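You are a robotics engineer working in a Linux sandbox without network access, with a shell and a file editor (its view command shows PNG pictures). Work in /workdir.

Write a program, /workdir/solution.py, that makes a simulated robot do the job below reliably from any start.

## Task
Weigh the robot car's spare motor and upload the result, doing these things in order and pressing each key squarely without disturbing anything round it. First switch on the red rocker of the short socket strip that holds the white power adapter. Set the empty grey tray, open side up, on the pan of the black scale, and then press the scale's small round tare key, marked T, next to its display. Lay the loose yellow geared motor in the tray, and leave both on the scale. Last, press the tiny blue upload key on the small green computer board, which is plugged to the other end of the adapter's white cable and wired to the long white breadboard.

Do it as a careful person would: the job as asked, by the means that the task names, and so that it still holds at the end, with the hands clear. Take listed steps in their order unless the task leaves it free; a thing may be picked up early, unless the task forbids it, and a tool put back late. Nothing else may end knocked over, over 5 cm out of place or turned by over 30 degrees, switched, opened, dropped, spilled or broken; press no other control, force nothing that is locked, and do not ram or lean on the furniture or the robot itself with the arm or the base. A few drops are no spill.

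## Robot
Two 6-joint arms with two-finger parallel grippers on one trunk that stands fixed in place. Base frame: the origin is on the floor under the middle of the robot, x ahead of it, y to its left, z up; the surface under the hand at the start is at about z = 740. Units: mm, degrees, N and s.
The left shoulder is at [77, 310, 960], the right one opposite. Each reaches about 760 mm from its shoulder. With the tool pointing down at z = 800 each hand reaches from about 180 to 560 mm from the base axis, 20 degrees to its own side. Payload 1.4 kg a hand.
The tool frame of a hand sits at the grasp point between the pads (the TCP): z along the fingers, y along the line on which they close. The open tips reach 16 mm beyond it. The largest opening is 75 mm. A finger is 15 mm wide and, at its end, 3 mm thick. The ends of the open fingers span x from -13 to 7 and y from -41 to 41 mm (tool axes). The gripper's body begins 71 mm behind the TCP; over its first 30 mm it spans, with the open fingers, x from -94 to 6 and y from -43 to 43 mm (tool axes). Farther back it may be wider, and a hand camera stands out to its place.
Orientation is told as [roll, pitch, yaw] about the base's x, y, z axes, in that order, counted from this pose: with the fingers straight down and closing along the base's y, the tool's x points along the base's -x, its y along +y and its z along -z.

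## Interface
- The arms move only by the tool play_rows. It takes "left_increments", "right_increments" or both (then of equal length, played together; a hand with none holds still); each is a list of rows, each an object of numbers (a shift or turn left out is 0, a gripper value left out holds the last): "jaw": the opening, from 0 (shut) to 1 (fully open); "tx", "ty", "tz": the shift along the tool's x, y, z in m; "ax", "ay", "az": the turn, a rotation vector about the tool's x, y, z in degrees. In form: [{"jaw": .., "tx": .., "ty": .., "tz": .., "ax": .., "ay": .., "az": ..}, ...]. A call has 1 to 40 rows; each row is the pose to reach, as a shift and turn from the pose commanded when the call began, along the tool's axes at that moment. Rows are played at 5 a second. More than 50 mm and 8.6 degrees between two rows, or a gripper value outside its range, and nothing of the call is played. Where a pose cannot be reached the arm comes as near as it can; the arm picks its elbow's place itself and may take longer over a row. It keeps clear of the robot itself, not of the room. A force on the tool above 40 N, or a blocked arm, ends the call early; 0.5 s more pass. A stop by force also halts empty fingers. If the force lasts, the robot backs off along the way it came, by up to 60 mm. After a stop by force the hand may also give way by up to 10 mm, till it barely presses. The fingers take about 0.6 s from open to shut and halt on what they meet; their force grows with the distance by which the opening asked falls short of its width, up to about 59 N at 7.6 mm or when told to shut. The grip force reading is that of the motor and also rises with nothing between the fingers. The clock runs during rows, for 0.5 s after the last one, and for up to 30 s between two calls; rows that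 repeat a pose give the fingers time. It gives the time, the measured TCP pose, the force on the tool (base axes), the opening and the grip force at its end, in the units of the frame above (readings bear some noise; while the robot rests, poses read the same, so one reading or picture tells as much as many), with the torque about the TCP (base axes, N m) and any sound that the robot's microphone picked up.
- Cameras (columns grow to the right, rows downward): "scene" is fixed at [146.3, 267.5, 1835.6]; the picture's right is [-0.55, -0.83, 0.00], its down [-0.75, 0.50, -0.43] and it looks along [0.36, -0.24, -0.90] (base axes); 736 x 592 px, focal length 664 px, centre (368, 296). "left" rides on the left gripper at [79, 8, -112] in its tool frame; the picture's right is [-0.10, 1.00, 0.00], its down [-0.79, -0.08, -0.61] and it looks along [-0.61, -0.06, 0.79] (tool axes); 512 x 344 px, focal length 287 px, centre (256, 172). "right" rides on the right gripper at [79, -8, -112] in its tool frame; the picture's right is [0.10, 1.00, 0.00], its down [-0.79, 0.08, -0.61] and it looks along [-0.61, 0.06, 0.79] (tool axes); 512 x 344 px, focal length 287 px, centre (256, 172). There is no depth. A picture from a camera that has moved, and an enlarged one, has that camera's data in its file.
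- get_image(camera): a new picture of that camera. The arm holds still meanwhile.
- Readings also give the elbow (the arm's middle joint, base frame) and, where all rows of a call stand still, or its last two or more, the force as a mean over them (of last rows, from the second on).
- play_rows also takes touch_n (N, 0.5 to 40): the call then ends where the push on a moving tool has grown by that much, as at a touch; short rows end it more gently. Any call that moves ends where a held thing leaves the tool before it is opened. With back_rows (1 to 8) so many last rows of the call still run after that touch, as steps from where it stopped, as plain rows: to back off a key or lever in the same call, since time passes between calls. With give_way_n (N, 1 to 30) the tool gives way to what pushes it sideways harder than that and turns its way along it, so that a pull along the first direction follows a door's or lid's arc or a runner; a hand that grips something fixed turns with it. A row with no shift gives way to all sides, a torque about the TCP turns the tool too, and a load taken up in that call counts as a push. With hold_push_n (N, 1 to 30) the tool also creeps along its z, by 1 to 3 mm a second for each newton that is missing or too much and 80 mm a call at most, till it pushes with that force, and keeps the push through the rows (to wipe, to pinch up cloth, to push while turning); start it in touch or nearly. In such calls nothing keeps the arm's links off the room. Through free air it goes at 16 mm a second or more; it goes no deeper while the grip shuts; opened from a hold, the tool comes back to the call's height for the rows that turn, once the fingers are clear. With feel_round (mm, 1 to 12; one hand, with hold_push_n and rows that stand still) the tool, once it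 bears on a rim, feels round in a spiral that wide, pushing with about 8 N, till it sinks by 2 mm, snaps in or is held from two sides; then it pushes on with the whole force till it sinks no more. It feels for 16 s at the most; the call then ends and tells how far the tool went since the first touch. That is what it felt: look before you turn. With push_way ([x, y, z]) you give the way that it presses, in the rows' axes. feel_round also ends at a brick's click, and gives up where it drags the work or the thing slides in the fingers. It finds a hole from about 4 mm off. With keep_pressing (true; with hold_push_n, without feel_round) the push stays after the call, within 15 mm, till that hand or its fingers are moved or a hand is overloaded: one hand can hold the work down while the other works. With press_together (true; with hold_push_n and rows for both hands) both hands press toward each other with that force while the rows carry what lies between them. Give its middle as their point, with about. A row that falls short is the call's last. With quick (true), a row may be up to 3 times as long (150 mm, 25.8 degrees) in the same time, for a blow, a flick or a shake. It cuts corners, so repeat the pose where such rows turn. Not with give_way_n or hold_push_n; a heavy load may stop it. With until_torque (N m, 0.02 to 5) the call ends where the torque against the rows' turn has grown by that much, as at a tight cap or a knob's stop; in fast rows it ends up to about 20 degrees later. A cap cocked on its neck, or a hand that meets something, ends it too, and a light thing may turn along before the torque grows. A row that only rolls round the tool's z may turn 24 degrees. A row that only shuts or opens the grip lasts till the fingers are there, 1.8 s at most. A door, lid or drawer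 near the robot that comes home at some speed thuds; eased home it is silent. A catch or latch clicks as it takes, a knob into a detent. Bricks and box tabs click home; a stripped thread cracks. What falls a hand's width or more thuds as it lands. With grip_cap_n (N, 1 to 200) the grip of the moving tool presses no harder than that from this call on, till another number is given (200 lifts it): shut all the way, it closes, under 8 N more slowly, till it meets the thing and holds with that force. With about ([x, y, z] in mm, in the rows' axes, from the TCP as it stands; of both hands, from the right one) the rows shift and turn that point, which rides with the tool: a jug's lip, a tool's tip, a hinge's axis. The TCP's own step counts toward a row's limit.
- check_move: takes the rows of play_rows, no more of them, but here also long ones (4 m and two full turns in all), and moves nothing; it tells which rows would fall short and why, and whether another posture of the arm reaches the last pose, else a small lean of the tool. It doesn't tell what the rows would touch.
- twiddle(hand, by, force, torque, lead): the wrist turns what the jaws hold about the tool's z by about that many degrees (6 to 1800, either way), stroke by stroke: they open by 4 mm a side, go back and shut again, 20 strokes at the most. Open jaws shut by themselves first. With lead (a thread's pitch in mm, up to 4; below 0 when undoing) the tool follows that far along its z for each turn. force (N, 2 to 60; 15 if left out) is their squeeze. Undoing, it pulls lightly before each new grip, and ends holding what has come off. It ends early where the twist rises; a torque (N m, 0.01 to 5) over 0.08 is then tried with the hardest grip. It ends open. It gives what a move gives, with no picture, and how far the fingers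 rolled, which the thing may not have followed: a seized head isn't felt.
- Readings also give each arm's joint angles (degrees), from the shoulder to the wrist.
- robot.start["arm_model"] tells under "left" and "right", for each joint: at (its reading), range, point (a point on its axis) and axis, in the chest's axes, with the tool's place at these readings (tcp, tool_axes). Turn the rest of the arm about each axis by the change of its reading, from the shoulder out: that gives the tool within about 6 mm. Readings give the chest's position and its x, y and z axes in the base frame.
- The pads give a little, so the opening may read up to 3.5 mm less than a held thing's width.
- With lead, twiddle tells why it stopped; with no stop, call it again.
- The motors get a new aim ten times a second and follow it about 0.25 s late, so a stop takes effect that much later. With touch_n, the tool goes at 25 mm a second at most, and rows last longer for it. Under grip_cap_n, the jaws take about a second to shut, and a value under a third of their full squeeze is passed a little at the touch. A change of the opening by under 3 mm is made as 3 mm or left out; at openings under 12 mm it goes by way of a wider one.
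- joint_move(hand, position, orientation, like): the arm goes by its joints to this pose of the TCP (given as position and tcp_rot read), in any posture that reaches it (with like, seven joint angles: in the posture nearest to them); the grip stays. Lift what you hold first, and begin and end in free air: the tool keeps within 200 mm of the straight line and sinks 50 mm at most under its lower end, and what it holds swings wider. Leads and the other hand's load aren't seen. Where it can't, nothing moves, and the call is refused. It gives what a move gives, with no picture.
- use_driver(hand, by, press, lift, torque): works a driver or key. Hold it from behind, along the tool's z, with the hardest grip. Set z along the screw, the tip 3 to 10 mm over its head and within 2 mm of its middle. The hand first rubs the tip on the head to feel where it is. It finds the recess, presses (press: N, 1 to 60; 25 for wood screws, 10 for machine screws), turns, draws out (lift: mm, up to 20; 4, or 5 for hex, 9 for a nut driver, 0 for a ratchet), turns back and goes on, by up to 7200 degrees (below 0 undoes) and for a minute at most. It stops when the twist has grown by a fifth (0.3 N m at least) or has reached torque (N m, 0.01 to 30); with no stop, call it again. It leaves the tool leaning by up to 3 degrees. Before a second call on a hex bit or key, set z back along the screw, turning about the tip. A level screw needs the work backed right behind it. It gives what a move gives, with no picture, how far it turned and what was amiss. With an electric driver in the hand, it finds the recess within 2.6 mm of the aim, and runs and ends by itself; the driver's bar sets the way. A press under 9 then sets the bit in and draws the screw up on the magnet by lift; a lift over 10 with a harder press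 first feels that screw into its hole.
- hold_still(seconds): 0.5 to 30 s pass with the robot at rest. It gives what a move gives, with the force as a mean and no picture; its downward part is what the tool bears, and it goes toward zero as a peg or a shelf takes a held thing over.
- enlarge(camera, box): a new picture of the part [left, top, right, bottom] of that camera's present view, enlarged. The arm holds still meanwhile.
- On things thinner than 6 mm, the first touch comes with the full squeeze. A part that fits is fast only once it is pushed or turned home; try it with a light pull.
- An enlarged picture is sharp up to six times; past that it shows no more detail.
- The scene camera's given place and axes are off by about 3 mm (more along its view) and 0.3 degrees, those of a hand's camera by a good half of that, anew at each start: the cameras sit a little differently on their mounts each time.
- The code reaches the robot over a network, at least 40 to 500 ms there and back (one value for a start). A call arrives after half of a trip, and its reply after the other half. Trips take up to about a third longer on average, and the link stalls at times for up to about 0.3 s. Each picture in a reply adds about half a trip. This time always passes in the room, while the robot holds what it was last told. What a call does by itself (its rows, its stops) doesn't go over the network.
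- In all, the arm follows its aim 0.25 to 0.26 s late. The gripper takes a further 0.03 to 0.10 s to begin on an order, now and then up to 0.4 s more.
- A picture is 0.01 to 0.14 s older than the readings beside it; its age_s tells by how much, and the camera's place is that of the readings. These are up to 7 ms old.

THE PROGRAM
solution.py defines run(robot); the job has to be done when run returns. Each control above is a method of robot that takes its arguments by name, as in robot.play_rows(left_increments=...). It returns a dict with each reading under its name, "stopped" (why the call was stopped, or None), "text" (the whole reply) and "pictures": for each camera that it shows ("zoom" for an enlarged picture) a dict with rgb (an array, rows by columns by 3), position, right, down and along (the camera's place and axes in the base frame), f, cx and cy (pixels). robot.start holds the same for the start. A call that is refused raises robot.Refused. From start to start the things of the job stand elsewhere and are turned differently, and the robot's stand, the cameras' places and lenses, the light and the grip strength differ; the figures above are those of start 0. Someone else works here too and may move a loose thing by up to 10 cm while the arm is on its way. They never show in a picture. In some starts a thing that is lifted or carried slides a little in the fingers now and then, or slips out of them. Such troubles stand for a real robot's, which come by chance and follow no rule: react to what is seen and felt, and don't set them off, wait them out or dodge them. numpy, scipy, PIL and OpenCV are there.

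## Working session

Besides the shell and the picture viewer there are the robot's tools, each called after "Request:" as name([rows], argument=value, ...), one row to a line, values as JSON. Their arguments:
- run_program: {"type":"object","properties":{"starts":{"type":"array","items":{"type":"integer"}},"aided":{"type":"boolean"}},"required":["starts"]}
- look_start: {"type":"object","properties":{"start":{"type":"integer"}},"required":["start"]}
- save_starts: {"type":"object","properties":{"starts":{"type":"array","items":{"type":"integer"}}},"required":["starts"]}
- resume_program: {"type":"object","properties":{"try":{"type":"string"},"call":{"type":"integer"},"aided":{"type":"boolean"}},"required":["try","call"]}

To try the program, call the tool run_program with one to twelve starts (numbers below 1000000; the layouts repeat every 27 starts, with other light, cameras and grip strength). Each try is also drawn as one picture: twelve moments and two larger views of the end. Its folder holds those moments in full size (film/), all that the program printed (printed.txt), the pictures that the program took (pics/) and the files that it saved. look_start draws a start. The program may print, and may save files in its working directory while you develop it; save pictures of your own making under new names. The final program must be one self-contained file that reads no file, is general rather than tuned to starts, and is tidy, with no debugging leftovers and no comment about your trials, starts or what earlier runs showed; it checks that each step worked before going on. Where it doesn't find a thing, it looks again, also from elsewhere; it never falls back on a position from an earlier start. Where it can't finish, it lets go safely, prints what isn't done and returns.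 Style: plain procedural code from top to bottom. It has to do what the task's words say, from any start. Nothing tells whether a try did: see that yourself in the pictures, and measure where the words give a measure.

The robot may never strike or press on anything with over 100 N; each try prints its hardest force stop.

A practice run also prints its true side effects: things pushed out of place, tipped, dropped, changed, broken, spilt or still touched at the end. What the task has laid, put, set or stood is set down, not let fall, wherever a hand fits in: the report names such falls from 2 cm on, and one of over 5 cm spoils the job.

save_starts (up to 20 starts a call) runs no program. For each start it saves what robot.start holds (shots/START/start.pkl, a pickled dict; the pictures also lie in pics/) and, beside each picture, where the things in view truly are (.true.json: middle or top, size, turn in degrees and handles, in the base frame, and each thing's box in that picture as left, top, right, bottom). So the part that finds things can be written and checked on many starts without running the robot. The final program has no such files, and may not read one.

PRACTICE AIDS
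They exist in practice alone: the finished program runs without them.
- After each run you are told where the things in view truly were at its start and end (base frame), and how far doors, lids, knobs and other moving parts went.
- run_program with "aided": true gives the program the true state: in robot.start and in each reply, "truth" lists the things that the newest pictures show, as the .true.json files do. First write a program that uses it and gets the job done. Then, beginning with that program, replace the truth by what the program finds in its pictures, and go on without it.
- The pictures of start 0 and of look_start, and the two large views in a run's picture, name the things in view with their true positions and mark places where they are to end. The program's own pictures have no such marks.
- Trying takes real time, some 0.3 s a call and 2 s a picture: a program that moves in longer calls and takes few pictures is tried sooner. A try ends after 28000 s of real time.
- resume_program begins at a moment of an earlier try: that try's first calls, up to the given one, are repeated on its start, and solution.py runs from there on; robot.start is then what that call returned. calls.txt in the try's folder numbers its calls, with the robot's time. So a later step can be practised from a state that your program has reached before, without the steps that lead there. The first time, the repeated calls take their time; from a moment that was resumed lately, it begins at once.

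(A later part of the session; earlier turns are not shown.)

```bash
cd /workdir && cat src/e_press.py src/z_run.py
```

```text
def scene_picture(scene, centre=None, radius=None):
    """A new picture from the scene camera, enlarged round a place if one is given."""
    if centre is None:
        pic = dict(scene['robot'].get_image(camera='scene')['pictures']['scene'])
    else:
        pic = zoom(scene['robot'], 'scene', scene['view'], centre, radius)
    pic.update(colour=(pic['rgb'] / scene['white']).astype(np.float32), slack=(0.1, 0.1), owner=scene)
    return pic


def enlarged(pic, centre, radius):
    """A closer picture from the camera that took a picture."""
    return (hand_picture if 'opening' in pic else scene_picture)(pic['owner'], centre, radius)


def make_scene(robot):
    view = dict(robot.start['pictures']['scene'])
    view['colour'] = view['rgb'].astype(np.float32)
    colour, _, seen = top_view(view, upright(*BENCH, 0), 250, 4.0)
    table = np.median(colour[seen & (colour[..., 1] >= np.percentile(colour[seen][:, 1], 65))], 0)
    return dict(robot=robot, view=view, white=table / table[1], scale=None)


def free_room(pic):
    """Places on the table and how far each is from the nearest thing or edge."""
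    step = 3.0
    colour, places, seen = top_view(pic, upright(*BENCH, 0), BENCH_HALF, step)
    grey = colour[..., 1]
    bare = seen & (grey > 0.68 * table_level(colour, seen)) & (np.ptp(colour, axis=-1) < 0.1 * grey)
    bare &= np.abs(grey - ndimage.median_filter(grey, 7)) < 0.08 * grey
    return places.reshape(-1, 3), step * ndimage.distance_transform_edt(np.pad(bare, 1))[1:-1, 1:-1].ravel()


def bare_spots(arm, pic):
    """A few wide bare places on the table that are handy for an arm, the best first."""
    places, room = free_room(pic)
    away = np.abs(np.linalg.norm((places - shoulder(arm))[:, :2], axis=1) - 370)
    merit = np.minimum(room, 80) - 0.3 * away - np.maximum(320 - places[:, 0], 0)
    spots = []
    for _ in range(6):
        spots.append(places[merit.argmax()])
        merit[np.linalg.norm(places - spots[-1], axis=1) < 50] = -np.inf
    return spots


# ---------------------------------------------------------------- pressing keys

def press_axes(arm, key):
    """The steepest tool that reaches a key: leaning away from the shoulder, the long edge of its end level."""
    for tilt in range(0, 56, 2):
        axes = turn(UP, heading(arm, key)) @ turn([0, -1, 0], tilt) @ turn(UP, 90) @ DOWN
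        joints = posture(arm, (key + 25 * UP, axes))
        if joints is not None and joints[2] > 42:
            return axes
    raise Trouble('a key is out of the %s arm\'s reach' % arm['hand'])


def over(key, axes, height):
    """The pose that holds the lowest edge of the fingers' end this far above a key."""
    return key + height * UP + np.clip(4 * axes[2, 1], -1, 1) * 0.35 * TIP_SIZE[1] * axes[:, 1], axes


def aim_at(arm, frame, spot, fit, middle, radius):
    """Bring the shut fingers over a spot of a thing, till two looks agree on where they are."""
    key = from_frame(frame, spot)
    go_over(arm, over(key, press_axes(arm, key), 0))
    margin = 25
    for _ in range(7):
        axes = press_axes(arm, key)
        hover = key + 9 * unit((key - shoulder(arm)) * [1, 1, 0]) - 4 * axes[:, 0]
        if margin:
            glide(arm, raised(arm, over(hover, axes, 0), 55 + margin / 2.5), jaw=0)
        else:
            glide(arm, over(hover, axes, 44), 15.0)
            glide(arm, over(hover, axes, 29), 6.0)
        change = sight(arm, frame, fit, middle, radius + margin)
        if change is not None and margin == 0 and change < 5 and np.linalg.norm((pose_of(arm)[0] - hover)[:2]) < 8:
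            return
        margin = margin + 25 if change is None else 0
    raise Trouble('the %s hand camera got no steady sight of a key' % arm['hand'])


def push(arm, force):
    """Press ever harder, up to a force, till a key clicks.

    Each soft joint is wound up by its share of the force, so that the fingers don't skid.
    """
    start = arm['aim']
    wind = np.degrees(levers(arm, arm['joints'])) @ force / STIFFNESS
    clicked = heard(arm, 'click')
    for share in (1 / 3, 2 / 3, 1.0):
        play(arm, [start + (share - 1 / 6) * wind, start + share * wind])
        clicked = clicked or heard(arm, 'click')
        if clicked:
            break
    play(arm, [start + share * wind / 2, start])
    return clicked


def press(arm, key, force):
    """Press the key that the fingers are over and lift them off it; tells whether it clicked."""
    place = over(key, pose_of(arm)[1], 0)[0]
    clicked = lower(arm, place, key[2] - 6, swing) and push(arm, force)
    glide(arm, (pose_of(arm)[0] + 32 * UP, pose_of(arm)[1]), 8.0)
    return clicked


# ---------------------------------------------------------------- the job
# Each find_ function looks round a centre in a picture and gives a thing's frame, or None.

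def find_rocker(scene, pic, centre, half):
    for rough in rocker_candidates(pic, centre, half)[:4]:
        frame = refit_rocker(enlarged(pic, rough[0], 60), rough)
        if frame is not None:
            return frame
    return None


def find_scale(scene, pic, centre, half):
    return fit_scale(pic, centre, half)


def find_board(scene, pic, centre, half):
    for near in [near for near in board_candidates(pic, centre, half) if off_scale(scene['scale'], near).any()][:6]:
        frame = fit_board(enlarged(pic, near, 85), near)
        if frame is not None:
            return frame
    return None


def find_tray(scene, pic, centre, half):
    """The tray stands on the table or on the scale, or leans from one to the other."""
    if pic['owner'] is scene:
        pic = hide_scale(pic, scene['bare'], scene['scale'])
    tray = match_tray(pic, centre, half)
    if tray is None:
        return None
    way = off_scale(scene['scale'], tray[0])
    gap = np.linalg.norm(way)
    if gap == 0:
        return match_tray(pic, np.r_[tray[0][:2], SCALE_Z], (130, 130))
    extent = np.abs(way @ tray[1])[:2] @ TRAY[:2] / 2 / gap
    if gap > extent:
        return tray
    slope = (SCALE_Z - TABLE_Z) / (gap + extent)
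    tray = match_tray(pic, tray[0] + slope * extent * UP, (130, 130))
    return tray and (tray[0], turn(np.cross(UP, way), np.degrees(slope)) @ tray[1])


def find_motor(scene, pic, centre, half):
    for motor in motor_candidates(pic, centre, half):
        if not off_scale(scene['scale'], motor[0]).any():
            centre = np.r_[motor[0][:2], SCALE_Z + 2]
            return next(iter(motor_candidates(enlarged(pic, centre, 90), centre, (80, 80))), None)
        return motor
    return None


def ready(arms, pic, place):
    """The arm for a place, with its camera set up."""
    arm = nearest(arms, place)
    if not arm['calibrated']:
        calibrate(arm, bare_spots(arm, pic))
    return arm


def search(arms, pic, name, find, centre, half):
    """A thing's frame.  If the scene picture doesn't show it, the hands look over the table place by place."""
    scene = pic['owner']
    frame = find(scene, pic, centre, half)
    lookouts = [centre + [x * half[0], y * half[1], 0] for y in (-0.6, -0.2, 0.2, 0.6) for x in (-0.5, 0.0, 0.5)]
    while frame is None and lookouts:
        place = lookouts.pop(0)
        arm = ready(arms, pic, place)
        for other in arms:
            if other is not arm:
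                park(other)
        go_over(arm, viewpoint(turn(UP, heading(arm, place)) @ DOWN, place, 340, 22))
        set_jaw(arm, 75)
        rest(arm, 0.7)
        frame = find(scene, hand_picture(arm), place, (170, 170))
    for arm in arms:
        park(arm)
    if frame is None:
        raise Trouble('the %s was not found' % name)
    return frame


def switch_on(arms, pic):
    rocker = search(arms, pic, 'red rocker', find_rocker, BENCH, BENCH_HALF)
    arm = ready(arms, pic, rocker[0])
    aim_at(arm, rocker, ROCKER_SPOT, refit_rocker, np.zeros(3), 20)
    clicked = press(arm, from_frame(rocker, ROCKER_SPOT), 1.5 * rocker[1][:, 0] - 5 * UP)
    rest(arm, 0.6)
    seen, is_on = fit_rocker(hand_picture(arm, rocker[0], 25), rocker[0])
    return clicked if seen is None else is_on


def tare(arm, scene):
    scale = scene['scale']
    aim_at(arm, scale, TARE_KEY, refit_scale, np.array([12.0, 0, 0]), 42)
    clicked = press(arm, from_frame(scale, TARE_KEY), -5 * UP)
    park(arm)
    return clicked and shows_zero(scene_picture(scene, scale[0], 50), scale)


def upload(arms, pic):
    board = search(arms, pic, 'computer board', find_board, BENCH, BENCH_HALF)
    arm = ready(arms, pic, board[0])
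    aim_at(arm, board, UPLOAD_KEY, refit_board, RINGS.mean(0), 48)
    return press(arm, from_frame(board, UPLOAD_KEY), -5 * UP)


def next_step(arms, scene, done):
    """See how things stand and try the first step that doesn't hold, noting in done which do; False if all do."""
    pic = scene_picture(scene)
    scale = search(arms, pic, 'scale', find_scale, BENCH, BENCH_HALF)
    if scene['scale'] is None or np.linalg.norm(scale[0] - scene['scale'][0]) > 8:
        scene.update(scale=scale, bare=pic)
    if not done['power']:
        done['power'] = switch_on(arms, pic)
        return True
    scale = scene['scale']
    tray = search(arms, pic, 'tray', find_tray, WORK, WORK_HALF)
    motor = search(arms, pic, 'motor', find_motor, WORK, WORK_HALF)
    in_tray = np.all(np.abs(into_frame(tray, from_frame(motor, outline(MOTOR_SIZE, 3, 2)[0]))[:, :2]) < TRAY[:2] / 2)
    done['tray'] = np.linalg.norm(tray[0] - from_frame(scale, PAN)) < 18
    done['tare'] &= done['tray'] or in_tray
    done['motor'] = done['tare'] and in_tray
    done['upload'] &= done['tray'] and done['motor']
    if done['upload']:
        return False
    arm = ready(arms, pic, scale[0])
    if not done['tray']:
        move_tray(arm, pic, tray, scale)
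    elif not done['tare']:
        done['tare'] = tare(arm, scene)
    elif not done['motor']:
        move_motor(arm, pic, motor, tray)
    elif shows_zero(scene_picture(scene, scale[0], 50), scale):
        raise Trouble('the scale shows no weight')
    else:
        done['upload'] = upload(arms, pic)
    return True


def clear(arms):
    """Empty the hands and put both arms out of the way; tells whether that worked."""
    try:
        for arm in arms:
            let_go(arm)
            park(arm)
    except (Trouble, arms[0]['robot'].Refused) as trouble:
        print('Trouble:', trouble)
        return False
    return True


def run(robot):
    arms = [make_arm(robot, hand) for hand in SIDE]
    scene = make_scene(robot)
    done = dict.fromkeys(STEPS, False)
    failures, furthest = 0, -1
    while failures < 6:
        try:
            if clear(arms) and not next_step(arms, scene, done):
                print('The motor is weighed and the result uploaded.')
                return
        except (Trouble, robot.Refused) as trouble:
            print('Trouble:', trouble)
        failures = 0 if sum(done.values()) > furthest else failures + 1
        furthest = max(furthest, sum(done.values()))
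    clear(arms)
    print('Not done:', '; '.join(words for step, words in STEPS.items() if not done[step]))
```

```bash
cd /workdir && cat src/c_find.py src/f_carry.py
```

```text
# ---------------------------------------------------------------- finding the things in a picture

def rocker_candidates(pic, centre, half):
    """Small red patches on a light housing."""
    colour, places, seen = top_view(pic, upright(*centre[:2], BEZEL_Z + 6, 0), half, max(half) / 350)
    light = 0.55 * table_level(colour, seen)
    found = []
    for frame, length, width, _ in blobs(ndimage.binary_closing(redness(colour) > 0.25) & seen, places, 120, 600):
        round_it = colour_at(pic, frame, outline(BEZEL + 16, 0, 10)[0])
        share = np.mean((round_it[:, 1] > light) & (redness(round_it) < 0.1))
        if 14 < length < 31 and 8 < width < 26 and share > 0.6:
            found.append((share, frame))
    return [frame for _, frame in sorted(found, key=lambda item: -item[0])]


def fit_rocker(pic, near):
    """The bezel's frame and whether the I end is down, from a close picture."""
    colour, places, seen = top_view(pic, upright(*near[:2], BEZEL_Z, 0), 55, 0.25)
    red = redness(colour) > 0.3
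    body = ndimage.binary_opening(seen & (red | (colour[..., 1] < 0.45 * table_level(colour, seen))), iterations=4)
    for frame, _, _, cells in blobs(ndimage.binary_fill_holes(body), places, 300, 1000):
        if red[cells].mean() < 0.2:
            continue
        frame, good = fit_edges(pic, -pic['colour'].max(-1), frame, lambda eye: outline(BEZEL, 0.5, 30),
                                (3.0, 2.0, 1.0, 0.6), BEZEL_Z)
        sides = np.sort(good.reshape(4, -1).mean(1))
        if sides[0] < 0.06 or sides[2] < 0.6:
            continue
        face = (from_frame(frame, 7 * UP), frame[1])
        colour, places, seen = top_view(pic, face, (9.0, 4.4), 0.1)
        spots = into_frame(face, places)
        marks = [spots[seen & (redness(colour) < 0.2) & (colour[..., 1] > 1.5 * np.median(colour[..., 1]))
                       & (spots[..., 0] * end > 1)] for end in (1, -1)]
        if min(len(mark) for mark in marks) < 150:
            continue
        bar, ring = sorted(marks, key=lambda mark: mark[:, 1].std())
        eye = into_frame(face, pic['position'])
        bar_is_down = (bar[:, 1].mean() - ring[:, 1].mean()) * eye[1] > 0
        return (frame[0], frame[1] @ turn(UP, 0 if bar[0, 0] > 0 else 180)), bar_is_down
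    return None, None


def display_glow(colour):
    """High on the scale's pale green display, low on its black glass even where that shines."""
    return colour[..., 1] + 5 * (2 * colour[..., 1] - colour[..., 0] - colour[..., 2])


def fit_scale(pic, centre, half):
    """The scale's frame, from its display and the dark pan on one side of it."""
    colour, places, seen = top_view(pic, upright(*centre[:2], SCALE_Z, 0), half, max(half) / 350)
    level = table_level(colour, seen)
    pale = seen & (greenness(colour) > 0.04) & (yellowness(colour) < 0.1) & (colour[..., 1] > 0.55 * level)
    pale = ndimage.binary_fill_holes(ndimage.binary_closing(pale, iterations=2))
    for frame, length, width, cells in blobs(ndimage.binary_opening(pale, iterations=2), places, 800, 2200):
        if not (48 < length < 76 and 18 < width < 36):
            continue
        beside = np.c_[np.linspace(-60, 60, 25), np.full(25, 34.0), np.zeros(25)]
        ahead, behind = (colour_at(pic, frame, beside * [1, side, 1])[:, 1] for side in (1, -1))
        if np.percentile(ahead, 30) > np.percentile(behind, 30):
            frame = (frame[0], frame[1] @ turn(UP, 180))
        size = 2 * int(3 * pic['f'] / np.linalg.norm(frame[0] - pic['position'])) + 1
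        glow = cv2.morphologyEx(display_glow(pic['colour']), cv2.MORPH_CLOSE, np.ones((size, size), np.uint8))
        last = 1.0 if 'opening' in pic else 2.5
        frame, good = fit_edges(pic, glow, frame, lambda eye: outline(DISPLAY, 2, 20), (5.0, 2.5, last), SCALE_Z)
        if good.mean() > 0.6:
            return frame
    return None


def shows_zero(pic, scale):
    """Whether the display's text is as short as one digit and the unit, from a close picture."""
    grey = top_view(pic, scale, DISPLAY / 2 - 4, 0.25)[0][..., 1]
    inked = np.flatnonzero((grey < 0.6 * np.percentile(grey, 85)).sum(1) > 8)
    return len(inked) > 0 and np.ptp(inked) * 0.25 < 33


def off_scale(scale, place):
    """The level way from the nearest point of the scale's top to a place."""
    local = into_frame(scale, place)[:2] - SCALE_MIDDLE[:2]
    return scale[1][:, :2] @ (local - np.clip(local, -SCALE_SIZE / 2, SCALE_SIZE / 2))


def hide_scale(pic, bare, scale):
    """A scene picture in which all that still looks like the bare scale is painted like the table."""
    level = table_level(*top_view(pic, scale, 250, 5.0)[::2])
    changed = np.abs(cv2.blur(pic['colour'] - bare['colour'], (2, 2))).max(-1) > 0.1 * level
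    rim = outline(SCALE_SIZE + 10, 0, 2)[0] + SCALE_MIDDLE
    corners = project(pic, from_frame(scale, np.vstack([rim, rim + (TABLE_Z - SCALE_Z) * UP]))).astype(np.int32)
    hidden = cv2.fillConvexPoly(np.zeros(changed.shape, np.uint8), cv2.convexHull(corners), 1) > 0
    hidden &= ~ndimage.binary_fill_holes(ndimage.binary_closing(changed, iterations=3))
    return dict(pic, colour=np.where(hidden[..., None], level, pic['colour']).astype(np.float32))


def match_tray(pic, centre, half, yaws=range(0, 180, 4)):
    """The best place for a blue-grey rectangle of the tray's size with the lighter table round it, or None."""
    step = 2.5
    colour, places, seen = top_view(pic, upright(*centre + 12 * UP, 0), half, step)
    grey = colour[..., 1] / table_level(colour, seen)
    like = seen & (grey > 0.33) & (grey < 0.76) & (np.abs(cv2.blur(blueness(colour), (3, 3)) - 0.07) < 0.05)
    shade = np.where(seen, np.log(np.clip(grey, 0.45, 0.9)), 0).astype(np.float32)
    spots = np.stack(np.meshgrid(*[np.arange(-48, 49) * step] * 2, [0.0], indexing='ij'), -1)[:, :, 0]

    def mean_over(image, part):
        total, known = (cv2.filter2D(layer.astype(np.float32), -1, part / part.sum(), borderType=cv2.BORDER_CONSTANT)
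                        for layer in (image, seen))
        return total / np.maximum(known, 0.4)

    best, slant = (0.2, None), (centre - pic['position']) / (pic['position'] - centre)[2]
    for yaw in yaws:
        size = TRAY[:2] + TRAY[2] * np.abs(slant @ turn(UP, yaw))[:2]
        beyond = (np.abs(spots @ turn(UP, yaw))[..., :2] - size / 2).max(-1)
        contrast = mean_over(shade, (beyond > 0) & (beyond < 12)) - mean_over(shade, (beyond < 0) & (beyond > -12))
        score = contrast * np.minimum(mean_over(like, beyond < -16) / 0.7, 1)
        cell = np.unravel_index(score.argmax(), score.shape)
        if score[cell] > best[0]:
            best = (score[cell], upright(*places[cell] - 12 * UP, yaw))
    return best[1]


def tray_model(eye):
    points, outward = outline(TRAY - WALL, 9, 30)
    return points + TRAY[2] * UP, outward


def fit_tray(pic, frame):
    """The tray's frame, from its rim: a line that is lighter than the shaded walls."""
    floor = np.percentile(colour_at(pic, frame, outline(TRAY / 3, 0, 9)[0])[:, 1], 70)
    light = cv2.GaussianBlur(np.log(np.minimum(pic['colour'][..., 1], 0.9 * floor) + 10), (0, 0), 0.9)
    frame, good = fit_edges(pic, light, frame, tray_model, (22.0, 14.0, 8.0, 5.0, 3.5), frame[0][2], order=2)
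    return frame if good.mean() > 0.5 and good.reshape(4, -1).sum(1).min() >= 3 else None


def motor_candidates(pic, centre, half):
    """Yellow patches of the gearbox's size with the can at one end, the freest first."""
    colour, places, seen = top_view(pic, upright(*centre + 14 * UP, 0), half, max(half) / 350)
    yellow = ndimage.binary_opening(seen & (yellowness(colour) > 0.4), iterations=2)
    found = []
    for frame, length, width, _ in blobs(yellow, places, 550, 2000):
        if not (36 < length < 72 and 14 < width < 38 and length > 1.35 * width):
            continue
        round_it = colour_at(pic, frame, outline((108, 56), 0, 15)[0] - 9 * UP)[:, 1]
        tail = np.array([[length / 2 + x, y, 0] for x in range(2, 18) for y in (-5, 0, 5)])
        ahead, behind = (colour_at(pic, frame, tail * [side, 1, 1])[:, 1] - np.median(round_it) for side in (1, -1))
        if ahead.std() + np.abs(ahead).mean() > behind.std() + np.abs(behind).mean():
            frame = (frame[0], frame[1] @ turn(UP, 180))
        found.append((np.mean(np.abs(np.diff(round_it)) < 0.08 * table_level(colour, seen)),
                      (from_frame(frame, [-8, 0, -14]), frame[1])))
    return [frame for calm, frame in sorted(found, key=lambda item: -item[0]) if calm > 0.5]


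def motor_model(eye):
    points, outward = outline(GEARBOX, 4, 20)
    points = silhouette(points + [GEARBOX_X, 0, 0], outward, GEARBOX[2], eye)
    points[:20] = np.c_[np.full(20, NECK_X), np.linspace(-3, 3, 20), np.full(20, GEARBOX[2] - 0.3)]
    return points, outward


def fit_motor(pic, frame):
    """The motor's frame, from the outline of its yellow part."""
    frame, good = fit_edges(pic, yellowness(pic['colour']), frame, motor_model, (8.0, 4.0, 2.0, 1.5), frame[0][2])
    return frame if good.mean() > 0.55 else None


def board_candidates(pic, centre, half):
    """Places that are rich in the green of a circuit board, the richest first."""
    step = 2.0
    colour, places, seen = top_view(pic, upright(*centre[:2], BOARD_Z + 4, 0), half, step)
    green = seen & (greenness(colour) > 0.07) & (redness(colour) < -0.01)
    green = ndimage.gaussian_filter(green.astype(float), 18 / step)
    peaks = (green == ndimage.maximum_filter(green, int(60 / step))) & (green > 0.02)
    return list(places[peaks][np.argsort(-green[peaks])])


def fit_board(pic, near):
    """The board's frame, from its gold mounting rings and the blue key beside one of them."""
    step = 0.2
    colour, places, seen = top_view(pic, upright(*near[:2], BOARD_Z, 0), 80, step)
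    radius = np.hypot(*np.mgrid[-20:21, -20:21]) * step
    band, rest = (radius > 1.5) & (radius < 2.5), (radius < 0.9) | ((radius > 3.2) & (radius < 4))
    gold = np.clip(yellowness(colour) / 0.35, 0, 1) * (redness(colour) > -0.03)
    score = cv2.filter2D(gold, -1, band / band.sum() - rest / rest.sum())
    cells = np.argwhere((score == ndimage.maximum_filter(score, 21)) & (score > 0.3))
    rings = np.array([places[tuple(cell)] for cell in cells]).reshape(-1, 3)
    blue = ndimage.binary_opening(seen & (blueness(colour) > 0.35), radius < 1.6)
    best = (0.0, None)
    for key_frame, _, _, _ in blobs(blue, places, 12, 110):
        key = project(pic, key_frame[0])
        for first in rings[np.linalg.norm(rings - key_frame[0], axis=1) < 24]:
            for other, model in ((ring, model) for ring in rings for model in RINGS[1:3]):
                stretch = np.linalg.norm(other - first) / np.linalg.norm(model)
                frame = (first, turn(UP, bearing(other - first) - bearing(model)))
                middle = UPLOAD_KEY - 3.8 * UP
                off = np.linalg.norm(np.cross(from_frame(frame, middle) - pic['position'], pixel_ray(pic, key)))
                if not 0.8 < stretch < 1.25 or off > 4:
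                    continue
                gaps = np.linalg.norm(from_frame(frame, RINGS * stretch)[:, None] - rings, axis=2)
                matched = gaps.min(1) < 9
                points = np.vstack([RINGS[matched], middle])
                pixels = np.vstack([project(pic, rings[gaps.argmin(1)[matched]]), key])
                weights = np.repeat(np.r_[np.ones(matched.sum()), 0.3], 2)[:, None]
                frame, misfit = fit_frame(pic, frame, np.repeat(points, 2, 0), np.repeat(pixels, 2, 0),
                                          np.tile(np.eye(2), (len(points), 1)) * weights, 0.4, BOARD_Z)
                close = np.linalg.norm(misfit.reshape(-1, 2), axis=1) < 0.6
                merit = close.sum() - np.abs(misfit).mean()
                if close[-1] and close.sum() >= (4 if 'opening' in pic else 3) and merit > best[0]:
                    best = (merit, frame)
    return best[1]


def fit_fingertip(pic, corner, across):
    """The line of sight to a fingertip that stands dark against the table near the given point, or None."""
    along = unit(corner - pic['position'])
    outward = unit(np.cross(along, across)) * np.sign(np.cross(along, across) @ -pic['down'])
    colour, places, _ = top_view(pic, (corner, np.c_[np.cross(outward, along), outward, along]), 7, 0.05)
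    grey = colour[..., 1]
    dark, light = np.percentile(grey[:, :10], 10), np.percentile(grey[:, -20:], 50)
    finger = grey < np.hypot(dark, light) / 2 ** 0.5
    widths = finger.sum(0)
    if light < 1.4 * dark or widths[-20:].any() or not widths[:10].all():
        return None
    end = np.flatnonzero(widths > 16)[-1]
    middle = int(np.flatnonzero(finger[:, end - 10]).mean())
    return unit(places[middle, end] - pic['position']) if 30 < widths[end - 10] < 90 else None


# ---------------------------------------------------------------- moving things
# A hold is the hand's pose in the frame of the thing that it grips.

def held_pose(frame, hold, height=0.0):
    return from_frame(frame, hold[0]) + height * UP, frame[1] @ hold[1]


def holds_at(place, yaw):
    """Holds that close across a direction, either way round, upright or pitched along it; each with its cost."""
    return [(abs(pitch) / 12, (np.array(place, float), turn(UP, yaw + side) @ turn([0, 1, 0], pitch) @ DOWN))
            for side in (0, 180) for pitch in (0, 12, -12, 24, -24)]


def finger_cost(pic, level, pose, sides, opening):
    """A cost for poses at which a finger would come down close to some other thing."""
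    spots = [[x, side * (opening / 2 + y), 0] for side in sides for x in (-12, 0, 12) for y in (2, 12)]
    colour = colour_at(pic, (pose[0] + 8 * UP, pose[1]), spots)
    return 6 * np.mean((colour[:, 1] < 0.45 * level) | (yellowness(colour) > 0.3))


def usable(arm, pose):
    """Whether the arm reaches a pose with ease and the hand keeps off the robot's stand there."""
    bulk = from_frame(pose, BULK)
    return not np.any((bulk[:, 0] < STAND_X) & (bulk[:, 2] < STAND_Z)) and posture(arm, pose) is not None


def carry_frames(start, goal, spin, clearance, shares):
    """A thing's frames on the straight way to above a goal, level and at the height that clearance(place) gives."""
    places = start[0] + np.outer(shares, goal[0] - start[0])
    return [upright(*place[:2], clearance(place), bearing(start[1][:, 0]) + share * spin)
            for place, share in zip(places, shares)]


def plan_move(arm, start, holds, goals, clearance):
    """The cheapest hold and goal for which the whole way is usable, and the thing's turn on the way."""
    options = []
    for hold_cost, hold in holds:
        grasp = held_pose(start, hold)
        if not (usable(arm, grasp) and usable(arm, held_pose(start, hold, 45))):
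            continue
        for goal_cost, goal in goals:
            place = held_pose(goal, hold)
            headings = [heading(arm, pose[0]) for pose in (grasp, place)]
            rolls = wrap(np.array([bearing(pose[1][:, 1]) - 90 for pose in (grasp, place)]) - headings)
            rough = headings[1] + rolls[1] - headings[0] - rolls[0]
            spin = rough + wrap(bearing(goal[1][:, 0]) - bearing(start[1][:, 0]) - rough)
            if abs(rolls[1]) < 115:
                options.append((hold_cost + goal_cost + abs(spin) / 150 + (abs(rolls[0]) > 100), hold, goal, spin))
    for _, hold, goal, spin in sorted(options, key=lambda option: option[0]):
        way = carry_frames(start, goal, spin, clearance, np.linspace(1, 0, 9)) + [goal]
        if all(usable(arm, held_pose(frame, hold)) for frame in way):
            return hold, goal, spin
    raise Trouble('the %s arm has no way to take a thing to its place' % arm['hand'])


def viewpoint(axes, centre, distance, slant):
    """The pose from which the hand camera sees a place at a distance and at an angle to the fingers."""
    return centre - axes @ (LENS - TIP + distance * turn([0, -1, 0], slant)[:, 2]), axes


def approach(arm, view, jaw, frame, fit, middle, radius):
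    """Look at a thing from a viewpoint, or from farther back, till a look agrees with what was known before."""
    axes, centre, distance, slant = view
    go_over(arm, viewpoint(*view))
    misses = 0
    for _ in range(5):
        glide(arm, raised(arm, viewpoint(axes, centre, distance + 35 * misses, slant), 0), jaw=jaw)
        change = sight(arm, frame, fit, middle, radius + 30 * misses)
        if change is not None and change < 5:
            return True
        misses += change is None
        if misses > 2:
            break
    return False


def sight_scale(arm, scale):
    """Set the arm's error near the pan by a look at the display."""
    axes = turn(UP, heading(arm, scale[0]) + 70) @ DOWN
    if not approach(arm, (axes, scale[0], 215, 18), 0, scale, refit_scale, np.zeros(3), 55):
        raise Trouble('the %s hand camera did not find the scale\'s display' % arm['hand'])
    arm['error at scale'] = arm['error']


def grip(arm, grasp, opening, least, most):
    """Come down round a thing and shut the fingers on a width between two bounds."""
    glide(arm, (grasp[0] + 45 * UP, grasp[1]), 18.0, opening)
    glide(arm, (grasp[0] + 28 * UP, grasp[1]), 8.0)
    if lower(arm, grasp[0], grasp[0][2]):
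        play(arm, [arm['touch']])
        if pose_of(arm)[0][2] > grasp[0][2] + 8:
            raise Trouble('the fingers came down on something')
    arm['holding'] = True
    set_jaw(arm, 0)
    if not least < arm['opening'] < most:
        set_jaw(arm, opening)
        arm['holding'] = False
        raise Trouble('the fingers did not shut on what was expected')


def carry(arm, start, hold, goal, spin, clearance):
    """Lift what the hand holds and take it to above a goal on the scale."""
    count = int(max(np.linalg.norm(goal[0] - start[0]) / 9, abs(spin) / 3.5)) + 2
    shares = (1 - np.cos(np.linspace(0, np.pi, count + 1))) / 2
    frames, first_error = carry_frames(start, goal, spin, clearance, shares), arm['error']
    for _ in range(2):
        glide(arm, held_pose(frames[0], hold), 8.0)
    path = [arm['joints']]
    for share, frame in zip(shares[1:], frames[1:]):
        arm['error'] = first_error + share * (arm['error at scale'] - first_error)
        path.append(reach(arm, held_pose(frame, hold), path[-1]))
    for first in range(1, len(path), 12):
        follow(arm, path[first:first + 12])


def set_down(arm, place):
    """Lower what the hand holds till it stands, let go of it and lift the fingers straight out."""
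    if lower(arm, place, min(place[2] - 25, TABLE_Z)):
        play(arm, [arm['touch']] * 2)
    for opening in arm['opening'] + np.array([6, 18]):
        set_jaw(arm, min(opening, 75))
    arm['holding'] = False
    glide(arm, (pose_of(arm)[0] + 40 * UP, pose_of(arm)[1]), 8.0)


def let_go(arm):
    """Set down whatever the hand may still hold, right where it is."""
    if arm['holding']:
        rest(arm, 1.0)
        if arm['opening'] > 0.7:
            set_down(arm, pose_of(arm)[0])
        arm['holding'] = False


def move_tray(arm, pic, tray, scale):
    """Take the tray by a wall and set it on the pan, its long side along the scale's front."""
    level, holds = table_level(*top_view(pic, tray, 250, 5.0)[::2]), []
    for wall, yaw in ((TRAY[0] / 2, 0), (TRAY[1] / 2, 90), (TRAY[0] / 2, 180), (TRAY[1] / 2, 270)):
        for aside in (0, 20, -20):
            for cost, hold in holds_at(turn(UP, yaw) @ [wall - WALL / 2, aside, 6], yaw + 90):
                outer = np.sign(hold[1][:, 1] @ turn(UP, yaw)[:, 0])
                holds.append((cost + abs(aside) / 8 + finger_cost(pic, level, held_pose(tray, hold), [outer], 30), hold))
    goals = [(abs(askew) / 8, (from_frame(scale, PAN), scale[1] @ turn(UP, yaw + askew)))
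             for yaw in (0, 180) for askew in (0, 10, -10, 20, -20)]

    def clearance(place):
        return SCALE_Z + 18

    sight_scale(arm, scale)
    hold, goal, spin = plan_move(arm, tray, holds, goals, clearance)
    grasp = held_pose(tray, hold)
    if tray[0][2] > TABLE_Z:
        go_over(arm, grasp)
    else:
        centre = tray[0] + 0.7 * grasp[1][:, 1] * ((grasp[0] - tray[0]) @ grasp[1][:, 1])
        if not approach(arm, (grasp[1], centre, 290, 27), 30, tray, refit_tray, 11 * UP, 200):
            raise Trouble('the tray is not where it was seen')
    grip(arm, grasp, 30, 0.7, 6)
    carry(arm, tray, hold, goal, spin, clearance)
    set_down(arm, held_pose(goal, hold)[0])


def move_motor(arm, pic, motor, tray):
    """Take the motor by its gearbox and lay it in the tray."""
    level = table_level(*top_view(pic, motor, 250, 5.0)[::2])
    holds = [(cost + finger_cost(pic, level, held_pose(motor, hold), [1, -1], 40), hold)
             for cost, hold in holds_at([4, 0, 5], 0)]
    inward = tray[1][:, 0] * np.sign((shoulder(arm) - tray[0]) @ tray[1][:, 0])
    goals = [(shift / 30, upright(*(tray[0] + shift * inward + 2 * UP), yaw))
             for shift in (0, 12, 22) for yaw in range(0, 360, 15)]

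    def clearance(place):
        beyond = np.max(np.abs(into_frame(tray, place)[:2]) - TRAY[:2] / 2)
        return np.interp(beyond, [45, 85], [tray[0][2] + TRAY[2] + 12, SCALE_Z + 14])

    arm['error'] = arm['error at scale']
    hold, goal, spin = plan_move(arm, motor, holds, goals, clearance)
    grasp = held_pose(motor, hold)
    if not approach(arm, (grasp[1], motor[0], 205, 26), 40, motor, refit_motor, 11 * UP, 55):
        raise Trouble('the motor is not where it was seen')
    grip(arm, grasp, 40, 14, 24)
    carry(arm, motor, hold, goal, spin, clearance)
    set_down(arm, held_pose(goal, hold)[0])


def refit_rocker(pic, frame):
    return fit_rocker(pic, frame[0])[0]


def refit_scale(pic, frame):
    return fit_scale(pic, frame[0], (90, 90))


def refit_board(pic, frame):
    return fit_board(pic, from_frame(frame, RINGS.mean(0)))


def refit_tray(pic, frame):
    rough = match_tray(pic, frame[0], (160, 160), bearing(frame[1][:, 0]) + np.arange(-12, 13, 3))
    return rough and fit_tray(dict(pic, slack=(15.0, 4.0)), rough)


def refit_motor(pic, frame):
    for rough in motor_candidates(pic, frame[0], (70, 70)):
        return fit_motor(dict(pic, slack=(10.0, 1.5)), rough)
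    return None
```

```bash
cd /workdir && cat dev/build.sh dev/log.py dev/lg.sh dev/pv.py dev/ed.py dev/off.py; ls runs | tail -30; ls runs/016_start28
```

```text
#!/bin/bash
# build.sh main.py [nolog]
cd /workdir; cat src/[a-y]_*.py $1 > solution.py; [ -z "$2" ] && cat dev/log.py >> solution.py; python3 -m py_compile solution.py; rm -rf __pycache__

# ---- dev logging
import pickle, time as _t
np.set_printoptions(precision=1,suppress=True,linewidth=220)
LOG=open('log.txt','w'); REF={'p':np.zeros(3)}; PICS=[]
def log(*a): print(*a,file=LOG); LOG.flush()
_read=read
def read(arm,reply):
    _read(arm,reply); h=arm['hand']
    ex=[l for l in reply['text'].split('\n') if l and not l.startswith(('left','right','chest','time'))]
    arm['ex']=ex
_play=play
def play(arm,aims,jaw=None):
    import inspect
    try: _play(arm,aims,jaw)
    finally:
        r=arm['reply']; h=arm['hand']
        log('%.1f'%r['time_s'],h[0],'/'.join(f.function for f in inspect.stack()[1:5] if f.function not in('follow','<module>'))[:28],len(aims),pose_of(arm)[0]-REF['p'],'lead',np.array2string(arm['aim']-arm['joints'],precision=2),'F',np.array(r[h+'_force']),'o',arm['opening'],' '.join(arm['ex'])[:150])
_sight=sight
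def sight(arm,frame,*a):
    c=_sight(arm,frame,*a); log('  sight',None if c is None else round(c,1),'error',arm['error'].ravel(),'tip rel',pose_of(arm)[0]-frame[0]); PICS[-1]['frame']=frame; return c
_pm=plan_move
def plan_move(arm,start,*a):
    t=_t.time(); p=_pm(arm,start,*a); log('  plan',start[0],'%.0f'%bearing(start[1][:,0]),p and ('hold',p[0][0],'y',p[0][1][:,1],'z',p[0][1][:,2],'goal',p[1][0],'%.0f'%bearing(p[1][1][:,0]),'spin %.0f'%p[2]),'%.1fs'%(_t.time()-t)); return p
_hp=hand_picture
def hand_picture(arm,centre=None,radius=None):
    p=_hp(arm,centre,radius); PICS.append({k:v for k,v in p.items() if k not in('colour','owner')}|dict(white=arm['white'],centre=centre,cam=arm['hand'],pose=pose_of(arm))); log('  pic',len(PICS)-1); return p
_sp=scene_picture
def scene_picture(scene,centre=None,radius=None):
    p=_sp(scene,centre,radius); PICS.append({k:v for k,v in p.items() if k not in('colour','owner')}|dict(white=scene['white'],centre=centre,cam='scene')); log('  scenepic',len(PICS)-1); return p
_lower=lower
def lower(arm,place,lowest,*a):
    REF['p']=place.copy(); log('  lower to',place,'tilt %.0f'%np.degrees(np.arccos(-pose_of(arm)[1][2,2])),'q',arm['joints']); r=_lower(arm,place,lowest,*a); log('  LOWERED',r,pose_of(arm)[0]-place)
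    if CONTACT_PICS: hand_picture(arm,place,45)
    return r
CONTACT_PICS=True
_travel=travel
def travel(arm,pose):
    REF['p']=np.zeros(3); _travel(arm,pose); log('%.1f'%arm['reply']['time_s'],arm['hand'][0],'travel',pose_of(arm)[0],arm['joints'],'lead',np.array2string(arm['aim']-arm['joints'],precision=2),' '.join(arm['ex'])[:150])
_search=search
def search(arms,pic,name,*a):
    f=_search(arms,pic,name,*a); log('  FOUND',name,f[0],'%.0f'%bearing(f[1][:,0])); return f
_cal=calibrate
def calibrate(arm,spots):
    _cal(arm,spots); log('  TIP',arm['hand'],arm['tip'])
_ns=next_step
def next_step(arms,scene,done):
    log('STEP',''.join(str(int(v)) for v in done.values()))
    try: return _ns(arms,scene,done)
    except Exception as e: log('TROUBLE',e); raise
_run=run
def run(robot):
    try: _run(robot)
    finally: pickle.dump(PICS,open('pics.pkl','wb'))
#!/bin/bash
sed 's/glide\///; s/   */ /g; s/array//g; s/\[ /[/g; s/\/run\/run//; s/\/run//; s/lower\/lower/lower/; s/ o 0.0//; s/\/next_step.* \([0-9]* \[\)\(.*lead\)/ \1\2/' /workdir/runs/$1/log.txt | cut -c1-${2:-170}
import pickle,sys,glob,cv2,numpy as np
from util import save
ims=[]
for a in sys.argv[2:]:
    d,idx=a.split(':'); P=pickle.load(open(glob.glob(f'../runs/{d}*/pics.pkl')[0] if '_' not in d else f'../runs/{d}/pics.pkl','rb'))
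    for i in idx.split(','):
        im=P[int(i)]['rgb'].copy(); im=cv2.resize(im,(im.shape[1]*344//im.shape[0],344),interpolation=cv2.INTER_AREA); cv2.putText(im,f'{d} {i}',(4,14),0,.5,(255,0,255),1); ims.append(im)
save('a.png',ims,int(sys.argv[1]))
def sub(path, old, new, count=1):
    path='/workdir/src/'+path if '/' not in path else path
    s=open(path).read(); assert old in s, (path, old); open(path,'w').write(s.replace(old,new,count))
def cut(path, a, b, new):
    path='/workdir/src/'+path if '/' not in path else path
    s=open(path).read(); i=s.index(a); j=s.index(b,i) if b else len(s); open(path,'w').write(s[:i]+new+s[j:])
import pickle,glob,json,sys,time
for f in sorted(glob.glob('/workdir/src/[a-y]_*.py')): exec(open(f).read())
np.set_printoptions(precision=1,suppress=True,linewidth=220)
class R: pass
def arms(n):
    r=R(); r.start=pickle.load(open(f'/workdir/shots/{n}/start.pkl','rb')); return make_arm(r,'left'),make_arm(r,'right')
def yaw(f): return bearing(f[1][:,0])
def reprep(p):
    p['colour']=(p['rgb']/p['white']).astype(np.float32); return p
def pics(d): return [reprep(p) for p in pickle.load(open(glob.glob(f'/workdir/runs/{d}*/pics.pkl')[0],'rb'))]
003_start4
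004_start4
005_start4
006_start0
006_start6
006_start8
007_start0
007_start11
007_start13
007_start25
007_start28
007_start9
008_start28
009_start28
010_start9
011_start9
012_start9
013_start9
014_start1
014_start2
014_start9
015_start1
015_start2
016_start1
016_start16
016_start26
016_start28
016_start3
calls.txt
film
film.png
log.txt
pics
pics.pkl
printed.txt
solution.py
```

```bash
cd /workdir && dev/lg.sh 016_start28 200 | awk '/STEP 11110/{f=1} f' | head -120
```

```text
STEP 11110
 scenepic 37
 FOUND scale [547.9 -155.3 758. ] -0
 FOUND tray [552.5 -57.5 758. ] 0
 scenepic 38
 FOUND motor [522.3 -58.8 760. ] 135
 scenepic 39
 scenepic 40
 FOUND computer board [702.7 -322.1 744. ] -54
260.5 r travel [707.3 -310.6 907.1] [4. 61.7 43.8 34.9 94.1 -87.7] lead [-0.4 -0.64 0.69 -1.8 0.69 -0.22] 
262.8 r aim_at/upload 6 [716.6 -316.2 833.9] lead [-0.18 0.93 0.45 -0.61 0.3 0.13] F [7.3 -0.1 0.4] 
 pic 41
 sight 10.7 error [-7.8 1.1 21.6 2.6 -6.7 -0. ] tip rel [23.7 5.7 85.9]
266.7 r aim_at/upload 4 [722.9 -314. 803. ] lead [0.17 1.08 -0.37 0.79 0.31 0.22] F [7.4 1. -0.4] 
268.4 r aim_at/upload 5 [717.5 -313.1 779.9] lead [0.13 1.1 -0.54 -0. 0.18 0.3 ] F [-1.5 -1.1 1.1] 
 pic 42
 sight None error [-7.8 1.1 21.6 2.6 -6.7 -0. ] tip rel [14.7 9.1 35.7]
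271.9 r aim_at/upload 3 [702.9 -314. 808.6] lead [0.19 -0.81 -1.5 1.19 0.27 0.41] F [-4.5 -0.5 -1.5] 
 pic 43
 sight 3.5 error [-6.1 -1.8 20.6 2.4 -6.7 -0.5] tip rel [2.3 5.2 65.9]
275.6 r aim_at/upload 2 [720. -313. 801.4] lead [0.15 -0.45 1.36 -1.22 -0.27 0.26] F [-3.2 -0.8 0.7] 
277.5 r aim_at/upload 5 [722.4 -311.9 783.1] lead [-0.14 0.86 0.06 0.54 -0. -0.12] F [-8. -0.9 2.3] 
 pic 44
 sight 11.3 error [-17.3 -0.6 21.6 1.6 -6.8 -0.7] tip rel [7.7 10.2 38.8]
281.4 r aim_at/upload 3 [712.5 -313. 787.7] lead [-0.17 -0.23 -2.3 0.41 -0.18 -0.22] F [-6.2 -0.4 -1.4] 
282.7 r aim_at/upload 3 [728.4 -311.8 798. ] lead [-0.23 0.82 -0.97 0.19 -0.08 -0.35] F [-2.8 0.1 0.4] 
 pic 45
 sight 2.9 error [-18.3 1.1 23.8 1.9 -6.5 -0.3] tip rel [24.6 11.8 56. ]
285.9 r aim_at/upload 1 [720.3 -312.8 799.2] lead [-0.21 -0.06 -1.09 1.41 0.38 -0.12] F [1.7 0.4 -1.8] 
287.4 r aim_at/upload 4 [724.7 -313.3 793.2] lead [-0.08 0.77 -0.13 -0.41 0.54 0.29] F [-0.7 -0.2 1.6] 
 pic 46
 sight 1.9 error [-16.4 1.3 23.6 1.8 -6.6 -0.2] tip rel [23.9 9. 49. ]
 lower to [711.4 -317.1 756.1] tilt 45 q [3.7 78.5 35.6 27.5 94.4 -87.5]
290.4 r swing/lower 1 [10.4 0.7 32.5] lead [-0.02 0.61 -0.19 0.26 0.46 0.12] F [-14.9 -1.4 1.9] 
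291.6 r swing/lower 2 [8.8 1.1 30.2] lead [-0.15 1.36 -1.14 0.75 0.16 0.18] F [-5.1 -1.4 2.3] 
292.7 r swing/lower 2 [6.5 0. 22. ] lead [-0.03 0.89 -0.46 0.28 0.28 0.06] F [-10.8 0.2 2.7] 
293.8 r swing/lower 2 [4.7 0.2 13.3] lead [-0.1 -0.21 1.35 -0.83 0.13 0.04] F [4.6 0.5 -0.1] 
294.9 r swing/lower 2 [0.2 -0.1 4.6] lead [-0.09 1.25 -0.81 0.38 0.14 0.11] F [-4.2 0.2 1.8] 
295.9 r swing/lower 1 [3.9 -0.2 4.7] lead [-0.06 0.15 1.15 -0.84 -0.1 0.06] F [0.8 0. 1.2] 
296.8 r swing/lower 1 [1.3 0.1 1.6] lead [-0.08 0.42 0.17 1.09 -0.21 0.07] F [7. -0.2 -1.6] 
297.9 r swing/lower 2 [1.3 0.2 1.1] lead [-0.09 0.54 0.61 0.79 -0.21 0.06] F [-0.2 0.4 1.4] 
298.9 r swing/lower 2 [0.9 -0. 1.1] lead [-0.08 1.18 -0.28 1.38 -0.21 0.08] F [-0.2 0.3 2. ] 
300.0 r swing/lower 2 [-0. 0.1 -1.3] lead [-0.15 0.99 0.05 1.1 -0.4 0.1 ] F [-7.7 0. 3.2] 
301.1 r swing/lower 2 [1.9 -0.2 -0.8] lead [-0.07 0.14 2.3 -0.11 -0.27 0.11] F [1.9 0.4 1.1] 
302.2 r swing/lower 2 [4.6 -0.8 -0.5] lead [-0.05 1.11 1.05 1.9 -0.43 0.07] F [-10.3 0.1 3.8] 
303.4 r swing/lower 2 [4.9 -0.4 0.2] lead [-0.11 1.16 1.46 1.61 -0.55 0.08] F [-5.8 -0.6 3.7] 
 LOWERED True [4.9 -0.4 0.2]
 pic 47
304.7 r push/press/upload 2 [3.9 0.1 -0.5] lead [-0.19 2.53 0.44 3.95 -1.17 0.33] F [-12.2 -1.1 6.6] 
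305.9 r push/press/upload 2 [2.4 -0.4 -1.6] lead [-0.14 3.01 1.62 4.29 -1.6 0.56] F [-8.1 -0.3 6.9] 
307.0 r push/press/upload 2 [2.5 0.4 -1.2] lead [-0.23 4.11 1.36 6.24 -2.18 0.9 ] F [-12.3 -1.1 10.2] 
308.1 r push/press/upload 2 [3.7 0.1 -5.6] lead [-0.29 0.11 2.39 1.28 -1.04 0.18] F [11.9 1. -0.2] 
310.2 r press/upload 7 [-10. -1.7 4.6] lead [-0.11 -0.71 -0.75 1.39 -0.63 0.25] F [1.7 0.4 -2.4] 
312.6 r withdraw/park 8 [-10.2 -1.2 63.4] lead [-0.05 -0.55 0.13 0.19 -0.23 0.3 ] F [13.6 2.4 -3. ] 
314.8 r withdraw/park 7 [-28.4 -1.8 146.1] lead [0.13 -0.88 -0.93 -0.1 0.26 -0.31] F [-2.3 0.2 -2.6] 
316.2 r travel [255. -449.8 1023.3] [-30.4 5. 91.5 82.4 90.2 -30. ] lead [-0.02 0.59 -0.58 1.03 -0.21 -0.43] 
STEP 11110
 scenepic 48
 FOUND scale [547.9 -155.3 758. ] 0
 FOUND tray [552.5 -57.5 758. ] 4
 scenepic 49
 FOUND motor [522.3 -58.8 760. ] 135
 scenepic 50
 scenepic 51
 FOUND computer board [694.1 -323.2 744. ] -56
322.0 r travel [675.1 -312.5 907.4] [4. 59.2 43.7 45.3 94. -87. ] lead [-0.4 -0.68 0.46 -1.34 0.38 -0.06] 
324.6 r aim_at/upload 7 [717.6 -318. 830.4] lead [-0.14 1.03 -0.08 -0.42 0.21 -0.12] F [-3.9 -0.1 1.9] 
 pic 52
 sight 8.2 error [-8.5 1.7 21.2 2.5 -6.7 0. ] tip rel [31.2 5.6 83.3]
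328.4 r aim_at/upload 4 [715.3 -315.3 803.5] lead [0.22 0.93 -0.02 0.67 0.44 0.2 ] F [-1.4 0.1 2.2] 
330.2 r aim_at/upload 5 [709.2 -314.6 778.7] lead [0.11 0.41 0.33 -0.48 0.18 -0.02] F [-12.6 -1.1 1.9] 
 pic 53
 sight None error [-8.5 1.7 21.2 2.5 -6.7 0. ] tip rel [15.3 8.7 35.1]
334.2 r aim_at/upload 3 [694.8 -315.1 811.8] lead [0.13 -0.83 -0.6 0.25 -0.23 -0.1 ] F [-10.5 -1.4 -0.2] 
 pic 54
 sight 4.8 error [-5.7 -1.5 19.1 2.4 -6.8 -0.5] tip rel [4.1 5.2 66.7]
338.2 r aim_at/upload 2 [704.2 -315.9 780.2] lead [0.19 -1.8 1.21 -1.64 -0.08 0.19] F [9.3 0.7 -1.2] 
339.9 r aim_at/upload 3 [717.8 -314.2 800.1] lead [0.17 0.32 -0.7 0.2 0.18 0.21] F [-14.8 -1.2 1.1] 
 pic 55
 sight 11.2 error [-16.9 -2.3 19.9 2.3 -6.6 -0.4] tip rel [15.2 8.6 60.5]
343.5 r aim_at/upload 1 [715.4 -314.2 812.1] lead [0.07 0.61 0.18 0.14 0.03 -0.33] F [-3.9 -0.7 0.7] 
345.8 r aim_at/upload 8 [712.2 -316. 786.1] lead [0.01 0.49 0.46 -0.88 -0.12 -0.12] F [-11.8 -0.1 3.2] 
 pic 56
 sight 5.0 error [-12.7 -0.3 21.8 2.4 -6.9 -0.3] tip rel [22.5 9.5 44.6]
 lower to [703. -318.6 756.1] tilt 42 q [4.1 76.8 37.8 30.3 95. -87.4]
348.8 r swing/lower 1 [8.9 2.2 30. ] lead [-0.05 0.95 -0.61 0.93 0.19 -0.12] F [-1.3 -0.8 0.9] 
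350.1 r swing/lower 2 [4.5 1.1 19.9] lead [0.03 0.39 0.04 -0.03 0.22 -0.15] F [-12.6 0.3 2.2] 
351.1 r swing/lower 1 [7.1 1.9 20. ] lead [-0.04 0.47 -0.59 0.69 0.35 -0.25] F [9.1 1.1 -2.4] 
352.2 r swing/lower 2 [5.6 2. 17.3] lead [-0.06 0.83 -0.33 0.23 0.33 -0.18] F [0.2 -0.1 2.2] 
353.1 r swing/lower 1 [5.3 0.3 15.1] lead [0.02 0.92 -1.16 0.57 0.46 -0.15] F [0.2 -0.9 0.8] 
354.2 r swing/lower 2 [5.3 0.6 11. ] lead [0.02 0.37 0.28 -0.2 0.53 -0.11] F [4.4 -0.1 -0.2] 
355.1 r swing/lower 1 [0.8 0. 5. ] lead [0.01 0.14 -0.06 0.1 0.45 -0.13] F [-12.5 -1.5 2.9] 
355.9 r swing/lower 1 [3.8 0.9 8.2] lead [-0.07 -0.23 1.17 -0.84 0.32 -0.15] F [0.1 1. 0.5] 
356.9 r swing/lower 1 [-0.1 0.5 5.5] lead [-0.08 -0.02 0.56 -0.05 0.39 -0.06] F [9.2 0.8 -2.1] heard: click
357.9 r swing/lower 1 [-0.7 -0.6 2.6] lead [-0.01 0.48 -1.38 1.07 0.42 -0.13] F [-3. 0.2 -0.1] heard: click
358.9 r swing/lower 2 [0.8 -0.8 5.1] lead [-0.03 0.61 -0.22 0.33 0.23 -0.03] F [-7.7 -0.8 2.8] 
359.8 r swing/lower 1 [1.8 -1.4 3.3] lead [0.1 0.43 -0.38 0.21 -0.11 -0.13] F [-11.9 0.2 1.9] 
361.0 r swing/lower 2 [2. 0.5 2.7] lead [-0.09 0.77 -0.57 0.51 -0.19 -0.06] F [-13.3 -0.9 3.5] 
362.1 r swing/lower 2 [1.6 -0. 0.5] lead [-0.01 0.12 0.92 -0.63 -0.04 -0.1 ] F [-8.2 -0.6 2.5] 
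363.2 r swing/lower 2 [2.3 -0.4 0.5] lead [0. 1.93 -2. 2.14 -0.13 -0.06] F [-6.1 -1. 2.6] heard: click
 LOWERED True [2.3 -0.4 0.5]
 pic 57
364.6 r push/press/upload 2 [0.7 0.3 -4.1] lead [-0.1 1.34 0.66 1.53 -0.78 0.17] F [-9.9 -1.9 4.9] 
365.7 r push/press/upload 2 [5.9 -0.6 0.1] lead [-0.03 0.44 0.77 1.13 -0.38 -0.02] F [4.7 0.5 -0.2] 
367.8 r press/upload 7 [2.9 -0.3 26.9] lead [-0.02 -1.32 0.51 -0.1 -0.22 0.02] F [6.6 0.8 -1.7] 
369.5 r withdraw/park 5 [6.8 0.6 64.3] lead [-0.1 -1.93 1.71 -0.51 -0.29 0.04] F [3.5 -0.6 -1.2] 
371.7 r withdraw/park 7 [-17.2 -0.8 147.8] lead [0.15 -1.3 -0.95 0.48 0.26 -0.3 ] F [-3.7 -1. -3.6] 
373.1 r travel [257.5 -451.4 1022.3] [-30.3 4.7 91.7 82.5 90.5 -30. ] lead [-0.12 0.86 -0.71 0.96 -0.52 -0.42] 
STEP 11111
 scenepic 58
 FOUND scale [547.9 -155.4 758. ] 0
 FOUND tray [552.5 -57.5 758. ] 0
 scenepic 59
 FOUND motor [522.3 -58.8 760. ] 135
```

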